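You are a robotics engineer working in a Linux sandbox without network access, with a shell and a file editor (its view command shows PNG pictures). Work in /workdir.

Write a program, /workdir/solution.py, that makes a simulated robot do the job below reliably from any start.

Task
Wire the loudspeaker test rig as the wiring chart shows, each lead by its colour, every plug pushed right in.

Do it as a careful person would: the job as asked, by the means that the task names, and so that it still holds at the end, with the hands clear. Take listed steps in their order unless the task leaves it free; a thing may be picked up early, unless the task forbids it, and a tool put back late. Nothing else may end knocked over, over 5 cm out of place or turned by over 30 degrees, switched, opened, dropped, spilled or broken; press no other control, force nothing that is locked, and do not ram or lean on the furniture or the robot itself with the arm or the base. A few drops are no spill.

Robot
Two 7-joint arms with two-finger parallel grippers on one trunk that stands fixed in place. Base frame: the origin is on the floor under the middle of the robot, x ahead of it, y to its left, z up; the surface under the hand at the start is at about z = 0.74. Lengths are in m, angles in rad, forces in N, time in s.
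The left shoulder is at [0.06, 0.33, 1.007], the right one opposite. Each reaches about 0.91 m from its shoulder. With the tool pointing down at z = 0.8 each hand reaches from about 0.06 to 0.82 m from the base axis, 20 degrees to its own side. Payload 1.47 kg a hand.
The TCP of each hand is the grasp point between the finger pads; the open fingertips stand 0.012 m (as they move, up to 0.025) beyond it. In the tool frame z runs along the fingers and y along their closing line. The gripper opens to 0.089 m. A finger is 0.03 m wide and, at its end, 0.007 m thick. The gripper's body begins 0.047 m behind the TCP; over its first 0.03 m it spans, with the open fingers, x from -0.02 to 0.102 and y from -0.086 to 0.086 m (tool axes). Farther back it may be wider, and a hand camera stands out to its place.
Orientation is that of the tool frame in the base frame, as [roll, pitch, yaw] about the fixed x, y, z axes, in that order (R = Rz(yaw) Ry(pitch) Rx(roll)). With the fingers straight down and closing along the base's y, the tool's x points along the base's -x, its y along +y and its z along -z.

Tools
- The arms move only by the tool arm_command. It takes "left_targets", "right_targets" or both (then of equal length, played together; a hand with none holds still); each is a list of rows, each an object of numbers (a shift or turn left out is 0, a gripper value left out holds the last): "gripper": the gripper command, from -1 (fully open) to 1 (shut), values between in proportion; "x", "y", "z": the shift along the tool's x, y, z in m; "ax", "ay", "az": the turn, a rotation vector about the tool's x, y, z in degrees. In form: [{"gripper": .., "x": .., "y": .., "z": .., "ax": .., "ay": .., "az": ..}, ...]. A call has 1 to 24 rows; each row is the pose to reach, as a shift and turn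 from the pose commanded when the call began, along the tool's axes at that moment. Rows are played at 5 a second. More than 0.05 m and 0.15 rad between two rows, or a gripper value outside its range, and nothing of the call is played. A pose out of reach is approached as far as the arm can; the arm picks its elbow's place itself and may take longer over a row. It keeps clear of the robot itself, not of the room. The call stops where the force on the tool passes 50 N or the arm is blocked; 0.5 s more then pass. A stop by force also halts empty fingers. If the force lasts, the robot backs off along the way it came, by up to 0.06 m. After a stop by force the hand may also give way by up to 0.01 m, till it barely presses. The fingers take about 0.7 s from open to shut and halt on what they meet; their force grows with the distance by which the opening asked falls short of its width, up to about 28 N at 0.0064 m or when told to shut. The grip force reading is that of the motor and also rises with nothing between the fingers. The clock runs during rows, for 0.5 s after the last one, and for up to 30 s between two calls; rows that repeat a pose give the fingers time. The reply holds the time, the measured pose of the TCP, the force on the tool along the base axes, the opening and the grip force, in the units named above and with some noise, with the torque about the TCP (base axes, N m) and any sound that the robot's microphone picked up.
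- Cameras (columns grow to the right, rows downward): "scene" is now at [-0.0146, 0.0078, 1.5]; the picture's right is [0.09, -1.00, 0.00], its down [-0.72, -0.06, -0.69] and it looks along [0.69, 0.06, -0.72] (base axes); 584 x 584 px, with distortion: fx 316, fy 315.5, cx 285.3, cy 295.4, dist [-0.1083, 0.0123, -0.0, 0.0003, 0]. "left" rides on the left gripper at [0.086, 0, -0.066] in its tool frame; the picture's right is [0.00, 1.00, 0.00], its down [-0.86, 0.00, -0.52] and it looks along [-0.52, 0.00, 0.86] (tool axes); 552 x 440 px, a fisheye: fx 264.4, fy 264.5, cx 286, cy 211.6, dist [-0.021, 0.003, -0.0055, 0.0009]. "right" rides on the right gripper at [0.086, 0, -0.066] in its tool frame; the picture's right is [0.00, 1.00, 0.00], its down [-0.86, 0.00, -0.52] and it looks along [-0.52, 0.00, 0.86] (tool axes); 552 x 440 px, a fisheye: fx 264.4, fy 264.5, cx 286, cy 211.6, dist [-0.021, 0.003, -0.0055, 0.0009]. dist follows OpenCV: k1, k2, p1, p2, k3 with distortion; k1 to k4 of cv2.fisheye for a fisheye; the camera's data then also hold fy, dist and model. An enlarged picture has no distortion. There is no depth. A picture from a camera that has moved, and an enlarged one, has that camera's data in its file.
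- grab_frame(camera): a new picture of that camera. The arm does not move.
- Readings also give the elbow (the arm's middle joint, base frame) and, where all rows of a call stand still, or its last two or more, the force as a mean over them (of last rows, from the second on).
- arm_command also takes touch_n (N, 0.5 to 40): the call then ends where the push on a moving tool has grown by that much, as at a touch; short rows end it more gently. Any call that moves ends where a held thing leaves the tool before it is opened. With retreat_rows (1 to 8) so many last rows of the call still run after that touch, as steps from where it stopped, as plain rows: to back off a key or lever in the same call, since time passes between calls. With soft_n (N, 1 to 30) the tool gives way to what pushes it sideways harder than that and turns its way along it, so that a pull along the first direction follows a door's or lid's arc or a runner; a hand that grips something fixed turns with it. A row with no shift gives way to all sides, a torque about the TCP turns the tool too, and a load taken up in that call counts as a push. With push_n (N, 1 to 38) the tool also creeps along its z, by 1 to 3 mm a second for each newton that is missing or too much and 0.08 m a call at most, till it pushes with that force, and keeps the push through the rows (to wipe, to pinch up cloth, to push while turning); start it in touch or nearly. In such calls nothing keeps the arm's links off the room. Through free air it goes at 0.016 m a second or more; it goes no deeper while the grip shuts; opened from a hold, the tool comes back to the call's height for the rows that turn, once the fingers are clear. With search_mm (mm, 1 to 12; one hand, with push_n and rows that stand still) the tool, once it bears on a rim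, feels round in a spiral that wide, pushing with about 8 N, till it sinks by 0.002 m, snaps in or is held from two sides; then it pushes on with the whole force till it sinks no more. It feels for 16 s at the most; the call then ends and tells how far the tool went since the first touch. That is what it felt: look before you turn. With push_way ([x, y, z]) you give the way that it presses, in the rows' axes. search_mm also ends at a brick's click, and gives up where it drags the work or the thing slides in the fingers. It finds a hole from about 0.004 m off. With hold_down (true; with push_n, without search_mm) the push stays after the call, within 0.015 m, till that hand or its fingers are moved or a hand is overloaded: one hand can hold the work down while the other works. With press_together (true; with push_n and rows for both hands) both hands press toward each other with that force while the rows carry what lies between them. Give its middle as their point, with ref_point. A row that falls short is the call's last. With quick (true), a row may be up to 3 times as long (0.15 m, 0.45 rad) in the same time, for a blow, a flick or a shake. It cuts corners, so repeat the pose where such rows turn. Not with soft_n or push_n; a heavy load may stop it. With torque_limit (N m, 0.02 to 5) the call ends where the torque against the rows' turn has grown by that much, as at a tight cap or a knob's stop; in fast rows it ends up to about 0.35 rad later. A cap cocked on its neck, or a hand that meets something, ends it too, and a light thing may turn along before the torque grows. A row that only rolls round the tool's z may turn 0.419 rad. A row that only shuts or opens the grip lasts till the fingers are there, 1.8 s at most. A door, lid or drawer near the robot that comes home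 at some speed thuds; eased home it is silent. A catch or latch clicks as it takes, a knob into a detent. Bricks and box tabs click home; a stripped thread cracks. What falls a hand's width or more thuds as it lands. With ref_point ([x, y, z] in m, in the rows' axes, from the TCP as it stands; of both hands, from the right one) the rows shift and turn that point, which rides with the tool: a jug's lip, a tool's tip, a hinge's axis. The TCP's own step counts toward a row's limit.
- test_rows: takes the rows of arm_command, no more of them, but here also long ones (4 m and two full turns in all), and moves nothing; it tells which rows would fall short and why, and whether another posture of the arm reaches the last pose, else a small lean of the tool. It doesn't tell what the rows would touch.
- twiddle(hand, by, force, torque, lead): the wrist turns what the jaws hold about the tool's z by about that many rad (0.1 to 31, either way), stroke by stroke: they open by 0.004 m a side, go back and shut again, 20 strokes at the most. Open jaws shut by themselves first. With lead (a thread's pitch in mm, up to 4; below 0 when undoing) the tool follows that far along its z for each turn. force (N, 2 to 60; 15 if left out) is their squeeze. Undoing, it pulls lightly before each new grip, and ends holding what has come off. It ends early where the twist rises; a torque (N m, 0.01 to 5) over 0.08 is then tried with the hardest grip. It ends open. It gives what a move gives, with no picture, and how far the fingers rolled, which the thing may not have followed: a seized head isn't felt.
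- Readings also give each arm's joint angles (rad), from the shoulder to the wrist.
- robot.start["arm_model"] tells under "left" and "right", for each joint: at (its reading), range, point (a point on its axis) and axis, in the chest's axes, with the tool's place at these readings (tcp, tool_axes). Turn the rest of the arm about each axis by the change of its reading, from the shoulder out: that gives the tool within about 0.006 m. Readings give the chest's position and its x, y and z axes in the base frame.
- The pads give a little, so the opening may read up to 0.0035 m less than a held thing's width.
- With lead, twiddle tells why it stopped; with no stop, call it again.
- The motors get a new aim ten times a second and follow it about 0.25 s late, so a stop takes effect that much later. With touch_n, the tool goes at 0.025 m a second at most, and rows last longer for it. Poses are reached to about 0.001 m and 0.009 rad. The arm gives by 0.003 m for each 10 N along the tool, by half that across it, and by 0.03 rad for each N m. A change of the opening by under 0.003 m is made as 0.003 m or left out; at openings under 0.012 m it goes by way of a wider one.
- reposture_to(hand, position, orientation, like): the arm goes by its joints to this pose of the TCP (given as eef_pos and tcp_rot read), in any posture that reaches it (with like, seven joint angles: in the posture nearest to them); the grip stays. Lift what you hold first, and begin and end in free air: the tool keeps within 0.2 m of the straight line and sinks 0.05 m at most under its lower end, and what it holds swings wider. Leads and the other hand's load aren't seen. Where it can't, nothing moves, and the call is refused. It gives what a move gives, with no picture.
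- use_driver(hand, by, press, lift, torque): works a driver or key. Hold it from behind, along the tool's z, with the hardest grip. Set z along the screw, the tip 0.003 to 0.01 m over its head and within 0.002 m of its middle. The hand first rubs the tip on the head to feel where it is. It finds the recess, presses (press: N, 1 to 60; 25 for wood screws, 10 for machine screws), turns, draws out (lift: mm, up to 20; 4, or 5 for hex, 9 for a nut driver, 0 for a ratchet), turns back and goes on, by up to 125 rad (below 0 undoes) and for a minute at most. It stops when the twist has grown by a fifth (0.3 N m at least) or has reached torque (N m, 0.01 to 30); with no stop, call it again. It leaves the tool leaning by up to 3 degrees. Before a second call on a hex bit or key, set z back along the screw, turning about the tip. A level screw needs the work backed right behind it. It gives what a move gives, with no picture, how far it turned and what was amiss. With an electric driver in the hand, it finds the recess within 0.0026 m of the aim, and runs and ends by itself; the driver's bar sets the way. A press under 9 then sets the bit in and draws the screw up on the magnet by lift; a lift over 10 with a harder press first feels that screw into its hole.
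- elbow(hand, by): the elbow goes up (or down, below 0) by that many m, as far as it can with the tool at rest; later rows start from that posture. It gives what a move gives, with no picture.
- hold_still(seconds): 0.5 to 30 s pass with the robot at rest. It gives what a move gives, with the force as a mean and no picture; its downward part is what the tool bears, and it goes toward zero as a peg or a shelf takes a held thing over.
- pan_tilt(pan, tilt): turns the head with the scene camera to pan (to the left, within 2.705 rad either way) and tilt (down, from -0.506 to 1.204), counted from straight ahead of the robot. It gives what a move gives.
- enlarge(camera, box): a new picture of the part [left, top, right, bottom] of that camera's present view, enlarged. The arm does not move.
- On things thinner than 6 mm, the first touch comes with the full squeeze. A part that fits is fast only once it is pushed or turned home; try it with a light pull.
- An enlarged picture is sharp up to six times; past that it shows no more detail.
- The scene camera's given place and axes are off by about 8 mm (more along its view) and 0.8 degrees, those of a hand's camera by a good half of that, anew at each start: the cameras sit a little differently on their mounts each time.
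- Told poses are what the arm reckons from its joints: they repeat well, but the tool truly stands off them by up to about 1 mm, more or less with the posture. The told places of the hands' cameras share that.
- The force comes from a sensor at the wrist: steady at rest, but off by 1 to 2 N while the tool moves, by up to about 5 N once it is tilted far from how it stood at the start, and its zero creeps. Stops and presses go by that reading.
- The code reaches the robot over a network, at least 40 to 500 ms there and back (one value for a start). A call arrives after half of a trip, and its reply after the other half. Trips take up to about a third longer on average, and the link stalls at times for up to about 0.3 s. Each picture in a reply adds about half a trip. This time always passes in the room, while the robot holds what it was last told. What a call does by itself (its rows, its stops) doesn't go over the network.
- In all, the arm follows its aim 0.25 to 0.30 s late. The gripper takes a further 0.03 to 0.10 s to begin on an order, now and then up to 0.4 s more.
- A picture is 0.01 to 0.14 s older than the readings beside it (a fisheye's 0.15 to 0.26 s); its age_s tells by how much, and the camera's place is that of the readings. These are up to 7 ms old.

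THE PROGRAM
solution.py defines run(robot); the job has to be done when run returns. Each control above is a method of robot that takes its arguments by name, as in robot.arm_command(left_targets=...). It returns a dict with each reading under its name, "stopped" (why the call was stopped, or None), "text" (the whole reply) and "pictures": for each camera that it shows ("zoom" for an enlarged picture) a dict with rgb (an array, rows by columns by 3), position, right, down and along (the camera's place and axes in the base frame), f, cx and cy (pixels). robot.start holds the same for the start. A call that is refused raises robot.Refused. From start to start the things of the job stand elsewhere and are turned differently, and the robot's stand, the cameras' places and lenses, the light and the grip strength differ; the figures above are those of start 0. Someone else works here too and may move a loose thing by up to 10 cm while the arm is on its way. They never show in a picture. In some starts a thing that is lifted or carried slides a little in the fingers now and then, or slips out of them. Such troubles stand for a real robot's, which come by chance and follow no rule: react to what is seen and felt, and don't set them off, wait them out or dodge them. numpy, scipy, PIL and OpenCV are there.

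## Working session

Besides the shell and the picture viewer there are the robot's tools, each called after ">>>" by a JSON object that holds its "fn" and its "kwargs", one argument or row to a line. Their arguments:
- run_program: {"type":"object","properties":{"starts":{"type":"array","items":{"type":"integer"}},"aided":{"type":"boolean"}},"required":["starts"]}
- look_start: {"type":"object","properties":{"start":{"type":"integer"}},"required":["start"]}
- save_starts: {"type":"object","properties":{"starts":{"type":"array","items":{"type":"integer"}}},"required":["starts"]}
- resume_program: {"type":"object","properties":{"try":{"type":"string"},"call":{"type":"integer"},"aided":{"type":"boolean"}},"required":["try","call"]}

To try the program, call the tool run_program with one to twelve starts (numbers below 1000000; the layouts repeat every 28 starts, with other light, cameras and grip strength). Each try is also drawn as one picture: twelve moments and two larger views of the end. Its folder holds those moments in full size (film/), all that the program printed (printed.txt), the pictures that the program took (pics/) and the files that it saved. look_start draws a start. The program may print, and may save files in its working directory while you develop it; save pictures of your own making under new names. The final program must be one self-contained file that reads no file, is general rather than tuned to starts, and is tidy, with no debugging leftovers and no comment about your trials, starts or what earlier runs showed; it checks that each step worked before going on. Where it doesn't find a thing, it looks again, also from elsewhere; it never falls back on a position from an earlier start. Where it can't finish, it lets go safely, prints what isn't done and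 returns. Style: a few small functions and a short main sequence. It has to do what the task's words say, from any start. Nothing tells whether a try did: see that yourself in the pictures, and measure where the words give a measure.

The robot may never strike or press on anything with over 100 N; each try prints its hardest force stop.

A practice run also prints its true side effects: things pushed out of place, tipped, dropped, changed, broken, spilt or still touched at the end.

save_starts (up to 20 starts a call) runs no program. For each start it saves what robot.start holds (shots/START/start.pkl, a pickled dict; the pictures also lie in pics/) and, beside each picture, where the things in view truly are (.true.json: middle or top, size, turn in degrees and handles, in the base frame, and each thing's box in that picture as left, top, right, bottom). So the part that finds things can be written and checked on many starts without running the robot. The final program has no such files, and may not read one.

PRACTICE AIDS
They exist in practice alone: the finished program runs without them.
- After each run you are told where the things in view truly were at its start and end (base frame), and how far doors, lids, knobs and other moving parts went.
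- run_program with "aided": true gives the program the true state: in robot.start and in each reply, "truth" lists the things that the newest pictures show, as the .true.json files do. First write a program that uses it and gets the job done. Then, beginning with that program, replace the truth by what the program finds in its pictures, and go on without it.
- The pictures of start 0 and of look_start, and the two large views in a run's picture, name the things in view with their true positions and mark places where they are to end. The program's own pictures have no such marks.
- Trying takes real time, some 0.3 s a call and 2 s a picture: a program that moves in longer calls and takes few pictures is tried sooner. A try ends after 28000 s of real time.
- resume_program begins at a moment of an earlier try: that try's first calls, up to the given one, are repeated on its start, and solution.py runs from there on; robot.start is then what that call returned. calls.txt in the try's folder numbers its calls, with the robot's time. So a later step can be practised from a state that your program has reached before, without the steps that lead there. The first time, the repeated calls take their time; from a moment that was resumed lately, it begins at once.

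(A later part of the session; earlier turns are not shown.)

```bash
cd /workdir; ls; ls dev dev/src runs; wc -l dev/src/*.py; cat dev/src/00_head.py dev/src/10_geometry.py dev/src/20_arm.py
```

```text
dev
pics
runs
shots
solution.py
start0
view
dev:
ba0.py
base.py
build.py
cam.py
dd.py
devhead.py
e1.py
e2.py
e3.py
e4.py
e5.py
e6.py
kin.py
mont.py
o.py
reach.py
rigs.pkl
sol.py
src
t1.py
t2.py
t3.py
t4.py
t5.py
t_chart0.py
t_job.py
t_plan.py
t_rig.py
tri.py

dev/src:
00_head.py
10_geometry.py
20_arm.py
30_rig.py
40_survey.py
50_plugs.py
60_work.py

runs:
002_start1
004_start1
005_start1
006_start1
007_start1
008_start1
008_start10
008_start3
009_start1
010_start0
010_start1
010_start12
010_start15
010_start20
010_start8
011_start10
011_start3
011_start5
   51 dev/src/00_head.py
  101 dev/src/10_geometry.py
  154 dev/src/20_arm.py
  103 dev/src/30_rig.py
  163 dev/src/40_survey.py
  132 dev/src/50_plugs.py
  208 dev/src/60_work.py
  912 total
"""Wire the loudspeaker test rig as its chart shows.

The rig is found in the first pictures, a hand's camera is calibrated on its
sockets and the chart is read.  Then, lead by lead, each plug is found, taken
by its barrel, stood upright over its socket, aimed by sight and pushed home.
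"""
from collections import namedtuple
from itertools import product

import cv2
import numpy as np
from scipy.ndimage import map_coordinates
from scipy.optimize import least_squares
from scipy.spatial.transform import Rotation

UP = np.array([0.0, 0.0, 1.0])

# The rig, in its own frame: u along the row of sockets from the first one,
# v toward the chart, w up from the lids.
SOCKET_U = np.array([0, 34, 99, 133, 167, 232, 266, 300, 334, 399, 433, 467]) / 1000
LIDS = [(-0.027, 0.061, (45, 80, 135)), (0.072, 0.194, (185, 180, 160)),
        (0.205, 0.361, (45, 45, 50)), (0.372, 0.494, (115, 130, 140))]
LID_FRONT, LID_BACK, RIG_HEIGHT = -0.041, 0.058, 0.046
TABLE_Z, WALL_V = 0.74, 0.52
CHART_AXES = np.array([[1, 0, 0], [0, 0.5, 0.866], [0, -0.866, 0.5]]).T
CHART_FOOT, CHART_SIZE = np.array([0.01, 0.30, -RIG_HEIGHT]), (0.42, 0.30)

# The plugs: metal pin, coloured barrel, black strain relief.
BARREL, RELIEF = 0.028, 0.010
Kind = namedtuple('Kind', 'rgb radius pin pin_radius')
Plug = namedtuple('Plug', 'front axis')  # the middle of the barrel's front, and the way the pin points
KINDS = {'green': Kind((30, 130, 60), 0.006, 0.014, 0.00175),
         'white': Kind((220, 220, 220), 0.006, 0.014, 0.00175),
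         'yellow': Kind((210, 165, 25), 0.006, 0.014, 0.00175),
         'purple': Kind((115, 50, 160), 0.006, 0.014, 0.00175),
         'red': Kind((185, 35, 35), 0.007, 0.030, 0.0032),
         'blue': Kind((30, 80, 185), 0.007, 0.030, 0.0032)}

# The hand, in the tool frame.
CAMERA_AT = np.array([0.086, 0.0, -0.066])
CAMERA_AXES = np.array([[0, 1, 0], [-0.8563, 0, -0.5165], [-0.5165, 0, 0.8563]]).T
FINGER_END, FINGER_HALF, FULL_GAP = 0.0245, 0.015, 0.089
LEAN = np.radians(13)  # of the fingers over a plug's cord, so that the hand clears the lids with the plug upright
HAND_BALLS = np.array(
    [(0, side * y, z, r) for side in (-1, 1) for y, z, r in
     [(0.012, 0, 0.008), (0.018, -0.025, 0.015), (0.05, -0.05, 0.017), (0.022, -0.09, 0.037), (0.015, -0.125, 0.037)]]
    + [(0, 0, -0.18, 0.045), (0, 0, -0.25, 0.05), (0.086, 0, -0.066, 0.022)])


class Trouble(Exception):
    """A step did not work."""
# ---------------------------------------------------------------- geometry

def unit(v):
    return v / np.maximum(np.linalg.norm(v, axis=-1, keepdims=True), 1e-12)


def level(heading):
    """The level unit vector at this heading."""
    return np.stack([np.cos(heading), np.sin(heading), np.zeros_like(heading)], -1)


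def heading_of(v):
    return np.arctan2(v[..., 1], v[..., 0])


def wrap(angle):
    return (angle + np.pi) % (2 * np.pi) - np.pi


def tool_axes(pose):
    """A pose is x, y, z, the heading of the camera's side, and how far the fingers are swung up that way."""
    out, tilt = level(pose[..., 3]), pose[..., 4:]
    x = np.cos(tilt) * out + np.sin(tilt) * UP
    z = np.sin(tilt) * out - np.cos(tilt) * UP
    return np.stack([x, np.cross(z, x), z], -1)


def pose_with(point, at, heading, tilt):
    """The pose that brings a point of the tool frame to a place."""
    pose = np.r_[at, heading, tilt]
    return shifted(pose, -tool_axes(pose) @ point)


def shifted(pose, by):
    return pose + np.r_[by, 0, 0]


def between(start, end, step, swing):
    """Poses on the straight way from `start` to `end`, no more than `step` metres and `swing` radians apart."""
    change = end - start
    size = max(np.linalg.norm(change[..., :3], axis=-1).max() / step,
               np.linalg.norm(change[..., 3:], axis=-1).max() / swing)
    return [start + t * change for t in np.linspace(0, 1, int(size) + 2)[1:]]


def turn(vector):
    return Rotation.from_rotvec(vector).as_matrix()


def turn_of(matrix):
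    return Rotation.from_matrix(matrix).as_rotvec()


def climb(score, start, spread, rounds=7, count=160):
    """Maximise `score`, which rates many rows of parameters at once."""
    random = np.random.default_rng(0)
    mean, cover = np.array(start, float), np.diag(np.square(spread))
    for _ in range(rounds):
        tries = random.multivariate_normal(mean, cover, count, method='cholesky')
        tries[0] = mean
        best = tries[np.argsort(-score(tries))[:count // 8]]
        mean, cover = best.mean(0), 0.8 * np.cov(best.T) + 0.2 * cover
    return mean, score(mean[None])[0]


def project(picture, points):
    """The pixels at which a picture shows these points."""
    d = points - picture['position']
    x, y, z = d @ picture['right'], d @ picture['down'], d @ picture['along']
    k, r = picture.get('dist'), np.hypot(x, y) + 1e-12
    if picture.get('model') == 'fisheye':
        t = np.arctan2(r, z)
        bent = t * np.polyval([k[3], k[2], k[1], k[0], 1], t * t)
    else:
        bent = r / np.maximum(z, 1e-6)
        if k is not None:
            bent = bent * np.polyval([k[4], k[1], k[0], 1], bent * bent)
    return np.stack([picture['cx'] + picture['f'] * bent * x / r,
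                     picture['cy'] + picture.get('fy', picture['f']) * bent * y / r], -1)


def within(picture, points, border=0):
    pixels, size = project(picture, points), np.array(picture['rgb'].shape[1::-1])
    return np.all((pixels > border) & (pixels < size - 1 - border), -1)


def sample(image, pixels):
    """Values of an image at a two-dimensional array of pixels; zero outside it."""
    return cv2.remap(image, np.clip(pixels, -9, 9999).astype(np.float32), None, cv2.INTER_LINEAR)


def plane(origin, across, along, first, second):
    """A grid of points: `first` steps along `across` by column, `second` along `along` by row."""
    return origin + first[None, :, None] * across + second[:, None, None] * along


def remount(picture, error):
    """The picture with its camera shifted and turned by `error`, in the camera's axes."""
    axes = np.column_stack([picture['right'], picture['down'], picture['along']])
    right, down, along = (axes @ turn(error[3:])).T
    return dict(picture, position=picture['position'] + axes @ error[:3], right=right, down=down, along=along)
# ---------------------------------------------------------------- arms

class Chain:
    """An arm's kinematics, for many postures at once."""

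    def __init__(self, start, side):
        model, chest = start['arm_model'][side], np.array(start['chest axes'])
        self.zero, self.limits = np.array(model['at']), np.array(model['range']).T
        self.points = np.array(model['point']) @ chest + start['chest position']
        self.axes = unit(np.array(model['axis']) @ chest)
        self.tcp = np.array(model['tcp']) @ chest + start['chest position']
        self.tool = (np.array(model['tool_axes']) @ chest).T
        self.cross = np.array([np.cross(np.eye(3), axis) for axis in self.axes])

    def forward(self, q):
        """The tool's place and axes, and each joint's point and axis."""
        angle = (q - self.zero)[..., None, None]
        turns = np.eye(3) + np.sin(angle) * self.cross + (1 - np.cos(angle)) * (self.cross @ self.cross)
        axes, shift, points, joints = np.eye(3), np.zeros((len(q), 3)), [], []
        for i in range(7):
            points.append(axes @ self.points[i] + shift)
            axes = axes @ turns[:, i]
            joints.append(axes @ self.axes[i])
            shift = points[i] - axes @ self.points[i]
        return axes @ self.tcp + shift, axes @ self.tool, np.stack(points, 1), np.stack(joints, 1)

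    def follow(self, q, poses, steps=3):
        """The postures at which the least joint motion from `q` reaches these poses, and by how much they miss."""
        wanted = tool_axes(poses)
        for step in range(steps + 1):
            tcp, tool, points, joints = self.forward(q)
            miss = np.hstack([poses[:, :3] - tcp, 0.3 * turn_of(wanted @ tool.swapaxes(1, 2))])
            if step < steps:
                rates = np.concatenate([np.cross(joints, tcp[:, None] - points), 0.3 * joints], 2)
                square = rates.swapaxes(1, 2) @ rates + 3e-4 * np.eye(6)
                change = (rates @ np.linalg.solve(square, miss[..., None]))[..., 0]
                change *= np.minimum(1, 0.4 / (np.abs(change).max(1, keepdims=True) + 1e-9))
                q = np.clip(q + change, *self.limits)
        return q, np.linalg.norm(miss, axis=1)

    def postures(self, pose):
        """Postures for a pose, with the elbow swung to several sides."""
        swings, hand = np.linspace(-1.2, 1.2, 9), self.axes[0, 2].round()
        bearing = heading_of(pose[:3] - self.points[0])
        q = np.tile([hand * bearing, 0, 0, 1.9, 0, 1.2, wrap(hand * (bearing - pose[3]))], (len(swings), 1))
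        q[:, 0] += swings
        q[:, 2] -= swings
        q, miss = self.follow(q, np.tile(pose, (len(q), 1)), 16)
        return q[miss < 0.001]

    def balls(self, q):
        """Centres and radii of balls that cover the arm and the hand, without the fingertips."""
        tcp, tool, points, joints = self.forward(q)
        elbow, wrist = points[:, 3], points[:, 5]
        bend = wrist + joints[:, 4] * np.sum((elbow - wrist) * joints[:, 4], 1, keepdims=True)
        links = [elbow + 0.065 * joints[:, 3], elbow - 0.065 * joints[:, 3], (bend + wrist) / 2, wrist]
        hand = tcp[:, None] + HAND_BALLS[:, :3] @ tool.swapaxes(1, 2)
        return np.concatenate([np.stack(links, 1), hand], 1), np.r_[0.055, 0.055, 0.06, 0.06, HAND_BALLS[:, 3]]


class Arm:
    """One arm with its hand and camera."""

    def __init__(self, robot, side):
        self.robot, self.side = robot, side
        self.chain = Chain(robot.start, side)
        self.reading = robot.start
        self.lens = robot.start['pictures'][side]
        self.mount_error, self.cast = np.zeros(6), np.ones(3)

    def read(self, name):
        return np.array(self.reading[f'{self.side}_{name}'])

    @property
    def axes(self):
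        return Rotation.from_euler('xyz', self.read('tcp_rot')).as_matrix()

    @property
    def pose(self):
        x, y, z = self.axes.T
        return np.r_[self.read('eef_pos'), heading_of(np.cross(UP, y)), np.arctan2(x[2], -z[2])]

    def at(self, point):
        """Where a point of the tool frame is."""
        return self.read('eef_pos') + self.axes @ point

    def play(self, poses, gap=None, **options):
        """Run through these poses, one a row; tells whether the hand was stopped."""
        poses, tool = np.array(poses), self.axes
        steps = np.hstack([(poses[:, :3] - self.pose[:3]) @ tool, np.degrees(turn_of(tool.T @ tool_axes(poses)))])
        rows = [dict(zip(('x', 'y', 'z', 'ax', 'ay', 'az'), step)) for step in steps.tolist()]
        if gap is not None:
            rows[0]['gripper'] = float(1 - 2 * gap / FULL_GAP)
        self.reading = self.robot.arm_command(**{f'{self.side}_targets': rows}, **options)
        return bool(self.reading['stopped'])

    def move(self, *way, gap=None, step=0.04):
        """Go straight from pose to pose and come to rest."""
        way = joined(self.pose, way)
        poses = [pose for leg in zip(way, way[1:]) for pose in between(*leg, step, 0.13)] + [way[-1]]
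        for part in np.array_split(poses, (len(poses) + 21) // 22):
            stopped = self.play(part, gap)
            log('   move', self.side, len(part), 'off', (self.pose - part[-1])[:3] * 1000, 'q', self.read('joint angles').round(2), 'elbow', self.read('elbow').round(2))  # DEV
            if stopped or np.linalg.norm(self.pose[:3] - part[-1, :3]) > 0.015:
                raise Trouble(f'the {self.side} arm did not get there')
            gap = None

    def shift(self, by, **options):
        self.move(shifted(self.pose, by), **options)

    def feel(self, by, force, step=0.003):
        """Go by this much or until the hand is pushed back with `force`; tells whether it was."""
        step = max(step, np.linalg.norm(by) / 23)
        return self.play(between(self.pose, shifted(self.pose, by), step, 1), touch_n=force)

    def grip(self, gap):
        self.play([self.pose], gap)

    def swing(self, pose, posture):
        """Go by the joints to a pose, in the given posture."""
        try:
            self.reading = self.robot.reposture_to(
                hand=self.side, position=pose[:3].tolist(), like=posture.tolist(),
                orientation=Rotation.from_matrix(tool_axes(pose)).as_euler('xyz').tolist())
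        except self.robot.Refused as refusal:
            raise Trouble(str(refusal))
        log('   swing', self.side, 'off', (self.pose - pose)[:3] * 1000, 'q', self.read('joint angles').round(2), 'dq', (self.read('joint angles') - posture).round(2), 'elbow', self.read('elbow').round(2))  # DEV
        if self.reading['stopped']:
            raise Trouble(f'the {self.side} arm was stopped')

    def camera(self):
        """The hand's camera as the robot would tell it."""
        right, down, along = (self.axes @ CAMERA_AXES).T
        return dict(self.lens, position=self.at(CAMERA_AT), right=right, down=down, along=along)

    def snap(self, points, margin=12):
        """An enlarged picture of these points, as it comes."""
        pixels = project(remount(self.camera(), self.mount_error), np.asarray(points))
        size = np.array(self.lens['rgb'].shape[1::-1])
        half = np.clip(np.ptp(pixels, axis=0).max() / 2 + margin, 46, 200)
        middle = np.clip((pixels.min(0) + pixels.max(0)) / 2, half, size - half)
        box = np.r_[middle - half, middle + half].round().astype(int)
        return self.robot.enlarge(camera=self.side, box=box.tolist())['pictures']['zoom']

    def look(self, points, margin=12):
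        """An enlarged picture of these points, with the camera's true place and its colour cast."""
        return dict(remount(self.snap(points, margin), self.mount_error), cast=self.cast)


def joined(start, way):
    """The way from `start` on, with headings that turn the short way round."""
    way = np.vstack([start, way])
    way[:, 3] = np.unwrap(way[:, 3])
    return way
```

```bash
cd /workdir; cat dev/src/30_rig.py dev/src/40_survey.py
```

```text
# ---------------------------------------------------------------- the rig and the room round it

class Rig:
    """The row of boxes with its sockets, and the room that is left round it."""

    def __init__(self, origin, heading):
        self.put(origin, heading)
        self.chart = CHART_FOOT - [0.05, 0, 0], CHART_SIZE[0] + 0.15
        self.filled = set()

    def put(self, origin, heading):
        self.origin, self.heading, self.axes = np.array(origin), heading, turn(heading * UP)
        self.sockets = self.at(SOCKET_U[:, None] * [1, 0, 0])

    def at(self, local):
        return self.origin + np.asarray(local) @ self.axes.T

    def local(self, points):
        return (points - self.origin) @ self.axes

    def pose(self, u, v, w, heading=0.0, tilt=0.0):
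        """A pose in the rig's frame; at heading 0 the camera is on the side away from the chart."""
        return np.r_[self.at([u, v, w]), self.heading - np.pi / 2 + heading, tilt]

    @property
    def home(self):
        return self.pose(0.22, 0.12, 0.23)

    def distance(self, points):
        """How far these points are from the table, the wall and all that stands there."""
        def from_box(p, low, high):
            return np.linalg.norm(np.maximum(np.maximum(low - p, p - high), 0), axis=-1)
        p, (foot, width) = self.local(points), self.chart
        gaps = [p[..., 2] + RIG_HEIGHT, WALL_V - p[..., 1],
                from_box(p, [LIDS[0][0], LID_FRONT, -1], [LIDS[-1][1], LID_BACK, 0]),
                from_box(p, [LIDS[-1][1] + 0.035, -0.1, -1], [2, 1, 0]),
                from_box((p - foot) @ CHART_AXES, [0, 0, -0.15], [width, CHART_SIZE[1], 0])]
        gaps += [from_box(p, [SOCKET_U[i], 0, 0], [SOCKET_U[i], 0, 0.04]) - 0.007 for i in self.filled]
        return np.min(gaps, 0)


def nearness(arm, rig, q, miss=0):
    """How near postures come to things, the joints' ends and the end of reach: 1 is too near."""
    centres, radii = arm.chain.balls(q)
    play = np.minimum(q - arm.chain.limits[0], arm.chain.limits[1] - q)
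    return np.column_stack([np.exp((radii - rig.distance(centres)) / (0.2 * radii)), np.exp(-(play - 0.01) / 0.1),
                            np.exp((q[:, 3].clip(max=0.6) - 0.25) / -0.15), np.zeros(len(q)) + miss / 0.002])


def plan(arm, rig, ways, costs=0, may_swing=True):
    """The best of these ways, which begin at one pose: its cost, its number and a posture to swing to first."""
    ways, now = np.array([joined(arm.pose, way) for way in ways]), arm.read('joint angles')
    q, worst = now[None], 0
    for pose in between(ways[0, 0], ways[0, 1], 0.06, 0.3):
        q, miss = arm.chain.follow(q, pose[None])
        worst = np.maximum(worst, nearness(arm, rig, q, miss))
    postures = arm.chain.postures(ways[0, 1]) if may_swing else np.zeros((0, 7))
    worst = np.vstack([worst] + [nearness(arm, rig, np.linspace(now, end, 13)[1:]).max(0) for end in postures])
    effort = np.r_[0, 0.15 + 0.1 * np.abs(postures - now).max(1, initial=0)]
    starts = np.vstack([q, postures])
    start, way = np.nonzero(np.tile(worst.max(1, keepdims=True) < 1, len(ways)))
    q, worst = starts[start], worst[start]
    for leg in range(1, ways.shape[1] - 1):
        for poses in between(ways[:, leg], ways[:, leg + 1], 0.08, 0.35):
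            if len(q):
                q, miss = arm.chain.follow(q, poses[way])
                worst = np.maximum(worst, nearness(arm, rig, q, miss))
                start, way, q, worst = (x[worst.max(1) < 1] for x in (start, way, q, worst))
    if not len(q):
        return np.inf, None, None
    cost = worst.sum(1) + effort[start] + (costs + np.zeros(len(ways)))[way]
    best = cost.argmin()
    NOW['worst'] = worst[best]  # DEV
    return cost[best], way[best], starts[start[best]] if start[best] else None


def set_out(arm, rig, ways, costs=0, may_swing=True):
    """Go to where the ways begin, in the posture for the best of them; gives its number."""
    cost, best, posture = plan(arm, rig, ways, costs, may_swing)
    if best is None:
        raise Trouble(f'the {arm.side} arm has no clear way')
    log('  plan', round(cost, 2), best, 'of', len(ways), posture, NOW['worst'].round(1))  # DEV
    if posture is not None:
        arm.swing(ways[best][0], posture)
    if np.abs(wrap(arm.pose - ways[best][0])).max() > 0.01:
        arm.move(ways[best][0])
    return best


def park(arm, rig):
    """Take the hand up and out to its own side."""
    shoulder, pose = arm.chain.points[0], arm.pose
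    above, ways = np.r_[pose[:2], max(pose[2], 1.08), pose[3:]], []
    for bearing in np.sign(shoulder[1]) * np.arange(0.6, -0.7, -0.2):
        turned = bearing - heading_of(pose[:3] - shoulder)
        ways.append([above, np.r_[shoulder + 0.38 * level(bearing) + 0.12 * UP, pose[3] + turned, 0]])
    arm.move(*ways[set_out(arm, rig, ways, np.arange(len(ways)), may_swing=False)])


def go_home(arm, rig):
    """Bring the open hand to its place over the leads."""
    arm.shift(UP * max(0, rig.home[2] + 0.06 * (rig.local(arm.pose[:3])[1] > 0.25) - arm.pose[2]), gap=FULL_GAP)
    set_out(arm, rig, [[rig.home]])
# ---------------------------------------------------------------- finding the rig and reading the chart

def match_lids(pictures, step=0.005):
    """The score and the rig of the best fit of the four lids to the pictures as seen from above."""
    u, v = np.meshgrid(np.arange(-0.045, 0.51, step), np.arange(-0.06, 0.08, step))
    pattern = np.full(u.shape + (3,), 135, np.float32)
    for first, last, rgb in LIDS:
        pattern[(u > first) & (u < last) & (v > LID_FRONT) & (v < LID_BACK)] = rgb
    vivid = np.float32(2 * np.eye(3) - 0.5)
    middle, span = np.array([0.55, 0, TABLE_Z + RIG_HEIGHT]), np.arange(-0.65, 0.65, step)
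    best = -1, None
    for heading in np.radians(np.arange(-90, 90, 2.0)):
        axes = turn(heading * UP)
        grid = plane(middle, axes[:, 0], axes[:, 1], span, span)
        scores = [cv2.matchTemplate(sample(p['rgb'], project(p, grid)) @ vivid, pattern @ vivid, cv2.TM_CCOEFF_NORMED)
                  for p in pictures]
        score = np.sum(np.clip(scores, 0, 1) ** 2, 0)
        if score.max() > best[0]:
            corner = grid[np.unravel_index(score.argmax(), score.shape)]
            best = score.max(), Rig(corner - axes @ [u[0, 0], v[0, 0], 0], heading)
    return best


def find_rig(robot):
    """Where the rig roughly is; the head looks round if the first pictures do not show it."""
    pictures = list(robot.start['pictures'].values())
    for pan in (0.0, -0.5, 0.5, None):
        score, rig = match_lids(pictures)
        if score > 0.55:
            return rig
        if pan is not None:
            robot.pan_tilt(pan=pan, tilt=0.85)
            pictures = pictures[:3] + [robot.grab_frame(camera='scene')['pictures']['scene']]
    raise Trouble('the rig was not found')


def ringness(picture, grid, radius):
    """For each point of a grid, how much the picture round it consists of rings, from 0 to 1."""
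    grey = cv2.GaussianBlur(sample(picture['rgb'], project(picture, grid)).mean(2, dtype=np.float32), (0, 0), 0.7)
    n = round(radius / np.linalg.norm(grid[0, 1] - grid[0, 0]))
    band = np.ceil(np.hypot(*np.mgrid[-n:n + 1, -n:n + 1])).clip(1)

    def mean(image, mask):
        return cv2.filter2D(image, -1, np.float32(mask / mask.sum()))
    middle = mean(grey, band <= n)
    rings = sum((band == k).sum() * (mean(grey, band == k) - middle) ** 2 for k in range(1, n + 1))
    whole = cv2.erode(np.uint8(within(picture, grid)), np.uint8(band <= n), borderValue=0)
    return whole * rings / (band <= n).sum() / (mean(grey * grey, band <= n) - middle ** 2 + 20)


def find_socket(picture, guess, reach, radius=0.0085, step=0.0003):
    """The middle of the socket near `guess`, at its height, or None."""
    span = np.arange(-1, 1, step / (reach + radius)) * (reach + radius)
    score = ringness(picture, plane(guess, *np.eye(3)[:2], span, span), radius)
    row, column = np.unravel_index(score.argmax(), score.shape)
    near = score[row - 1:row + 2, column - 1:column + 2]
    NOW['ring'] = score.max()  # DEV
    if score.max() < 0.55 or near.min() <= 0:
        return None
    fine = [(a - c) / (2 * (a - 2 * b + c)) for a, b, c in (near[1], near[:, 1])]
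    return guess + np.r_[span[[column, row]] + step * np.array(fine), 0]


def find_row(pictures, rig, step=0.001):
    """Shift and turn the rig so that its sockets fall on rings."""
    u, v = np.arange(-0.06, 0.53, step), np.arange(-0.06, 0.06, step)
    score = np.max([ringness(p, plane(rig.origin, *rig.axes.T[:2], u, v), 0.0085) for p in pictures], 0)
    score = cv2.dilate(score, np.ones((3, 3)))
    across, share = np.arange(-0.044, 0.045, 0.002), SOCKET_U / SOCKET_U[-1]
    ends = np.array(list(product(np.arange(-0.03, 0.031, 0.002), np.arange(-0.018, 0.019, 0.006), across, across)))
    start, stretch, first, last = ends.T[..., None]
    columns, rows = SOCKET_U + start + stretch * (share - 0.5), first + (last - first) * share
    total = score[np.rint((rows - v[0]) / step).astype(int), np.rint((columns - u[0]) / step).astype(int)].mean(1)
    start, _, first, last = ends[total.argmax()]
    log('row', total.max(), ends[total.argmax()])  # DEV
    if total.max() < 0.4:
        raise Trouble('the sockets were not found')
    rig.put(rig.at([start, first, 0]), rig.heading + (last - first) / SOCKET_U[-1])


def adjust(arm, rig, pictures, reach):
    """Fit the camera's mount and the sockets to the rings in the pictures; gives the misses in metres."""
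    seen = []
    for picture in pictures:
        true = remount(picture, arm.mount_error)
        found = {i: find_socket(true, rig.sockets[i], reach) for i in np.flatnonzero(within(true, rig.sockets))}
        found = {i: place for i, place in found.items() if place is not None}
        if found:
            places = np.array(list(found.values()))
            scale = ((places - true['position']) @ true['along'])[:, None] / true['f']
            seen.append((picture, list(found), project(true, places), scale))
    if not seen:
        raise Trouble('the sockets were not found')

    def misses(x):
        rig.put(x[6:9], x[9])
        return np.concatenate([(project(remount(picture, x[:6]), rig.sockets[which]) - pixels) * scale
                               for picture, which, pixels, scale in seen]).ravel()
    fit = least_squares(lambda x: np.r_[misses(x) / 0.0003, x[:3] / 0.006, x[3:6] / 0.008,
                                        (x[8] - TABLE_Z - RIG_HEIGHT) / 0.004],
                        np.r_[arm.mount_error, rig.origin, rig.heading], loss='soft_l1', x_scale=0.001)
    arm.mount_error = fit.x[:6]
    log('adjust', [len(s[1]) for s in seen], (fit.x[:6] * 1000).round(1), fit.x[6:10], np.percentile(np.abs(misses(fit.x)), [50, 90, 100]) * 1000)  # DEV
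    return np.abs(misses(fit.x))


def calibrate(arm, rig):
    """Find the sockets and the true mount of the hand's camera, from several sides."""
    pictures = [arm.snap(rig.sockets[part], 40) for part in (slice(0, 4), slice(4, 8), slice(8, 12))]
    find_row([remount(p, arm.mount_error) for p in pictures], rig)
    adjust(arm, rig, pictures, 0.012)
    for u, v, w, heading, tilt in [(0.10, 0.0, 0.09, -1.2, 0), (0.15, 0.05, 0.07, 0, 1.2),
                                   (0.32, 0.05, 0.07, 0, 1.2), (0.36, 0.0, 0.09, 1.2, 0)]:
        changes = np.array(list(product([0, -0.4, 0.4, -0.8, 0.8], [1, 0.7, 0.3], [0, -0.08, 0.08])))
        ways = [[rig.home, rig.pose(u + du, v, w, heading + turned, tilt * share)] for turned, share, du in changes]
        arm.move(ways[set_out(arm, rig, ways, np.abs(changes - [0, 1, 0]) @ [2, 4, 4])][1])
        nearest = np.argsort(np.linalg.norm(rig.sockets - arm.at([0, 0, 0.05]), axis=1))[:4]
        pictures.append(arm.snap(rig.sockets[nearest], 25))
        adjust(arm, rig, pictures, 0.012)
        arm.move(rig.home)
    misses = adjust(arm, rig, pictures, 0.003)
    dump('calib', pictures=pictures, error=arm.mount_error, origin=rig.origin, heading=rig.heading, sockets=rig.sockets)  # DEV
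    if np.sum(misses < 0.001) < 30:
        raise Trouble("the hand's camera could not be calibrated")
    table = plane(rig.at([0.1, 0.08, -RIG_HEIGHT]), *rig.axes.T[:2], *np.tile(np.arange(0, 0.2, 0.004), (2, 1)))
    picture = arm.look(table.reshape(-1, 3))
    grey = np.median(sample(picture['rgb'], project(picture, table)), (0, 1))
    arm.cast = grey / grey.mean()


def chart_dots(picture, rig, step=0.001):
    """The colours of the chart's twelve dots, and the chart's foot in the rig's frame."""
    axes, u, up = rig.axes @ CHART_AXES, np.arange(-0.1, 0.56, step), np.arange(0.13, 0.25, step)
    grid = plane(rig.at(CHART_FOOT), axes[:, 0], axes[:, 1], u, up)
    discs = cv2.dilate(ringness(picture, grid, 0.014), np.ones((3, 3)))
    share = SOCKET_U / SOCKET_U[-1]
    heights = np.arange(0.14, 0.24, 0.002)
    rows = np.array([(start, width, height - rise, height + rise) for start, width, height, rise in product(
        np.arange(-0.09, 0.14, 0.002), np.arange(0.34, 0.41, 0.003), heights, np.arange(-0.008, 0.009, 0.004))])
    columns = np.rint((rows[:, :1] + rows[:, 1:2] * share - u[0]) / step).astype(int)
    lines = np.rint((rows[:, 2:3] + (rows[:, 3:] - rows[:, 2:3]) * share - up[0]) / step).astype(int)
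    best = discs[lines, columns].mean(1).argmax()
    flat = cv2.GaussianBlur(sample(picture['rgb'], project(picture, grid)), (0, 0), 2)
    log('chart', discs[lines[best], columns[best]].round(2), rows[best])  # DEV
    return flat[lines[best], columns[best]] / picture['cast'], grid[lines[best], columns[best]]


def read_chart(arm, rig):
    """Which two sockets each colour joins."""
    for u, tilt in (0.22, -0.4), (0.14, -0.55), (0.30, -0.3):
        way = [rig.home, rig.pose(u, 0.12, 0.23, 0, tilt)]
        set_out(arm, rig, [way])
        arm.move(way[1])
        picture = arm.look(rig.at([[-0.06, 0.39, 0.11], [0.54, 0.39, 0.11]]), 0)
        dump('chart', pictures=[picture], origin=rig.origin, heading=rig.heading)  # DEV
        arm.move(rig.home)
        colours, places = chart_dots(picture, rig)
        wanted = chroma(np.array([kind.rgb for kind in KINDS.values()]))
        nearest = np.linalg.norm(chroma(colours)[:, None] - 0.85 * wanted, axis=2).argmin(1)
        wiring = {colour: np.flatnonzero(nearest == k).tolist() for k, colour in enumerate(KINDS)}
        if all(len(sockets) == 2 for sockets in wiring.values()):
            return wiring
    raise Trouble('the chart could not be read')
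```

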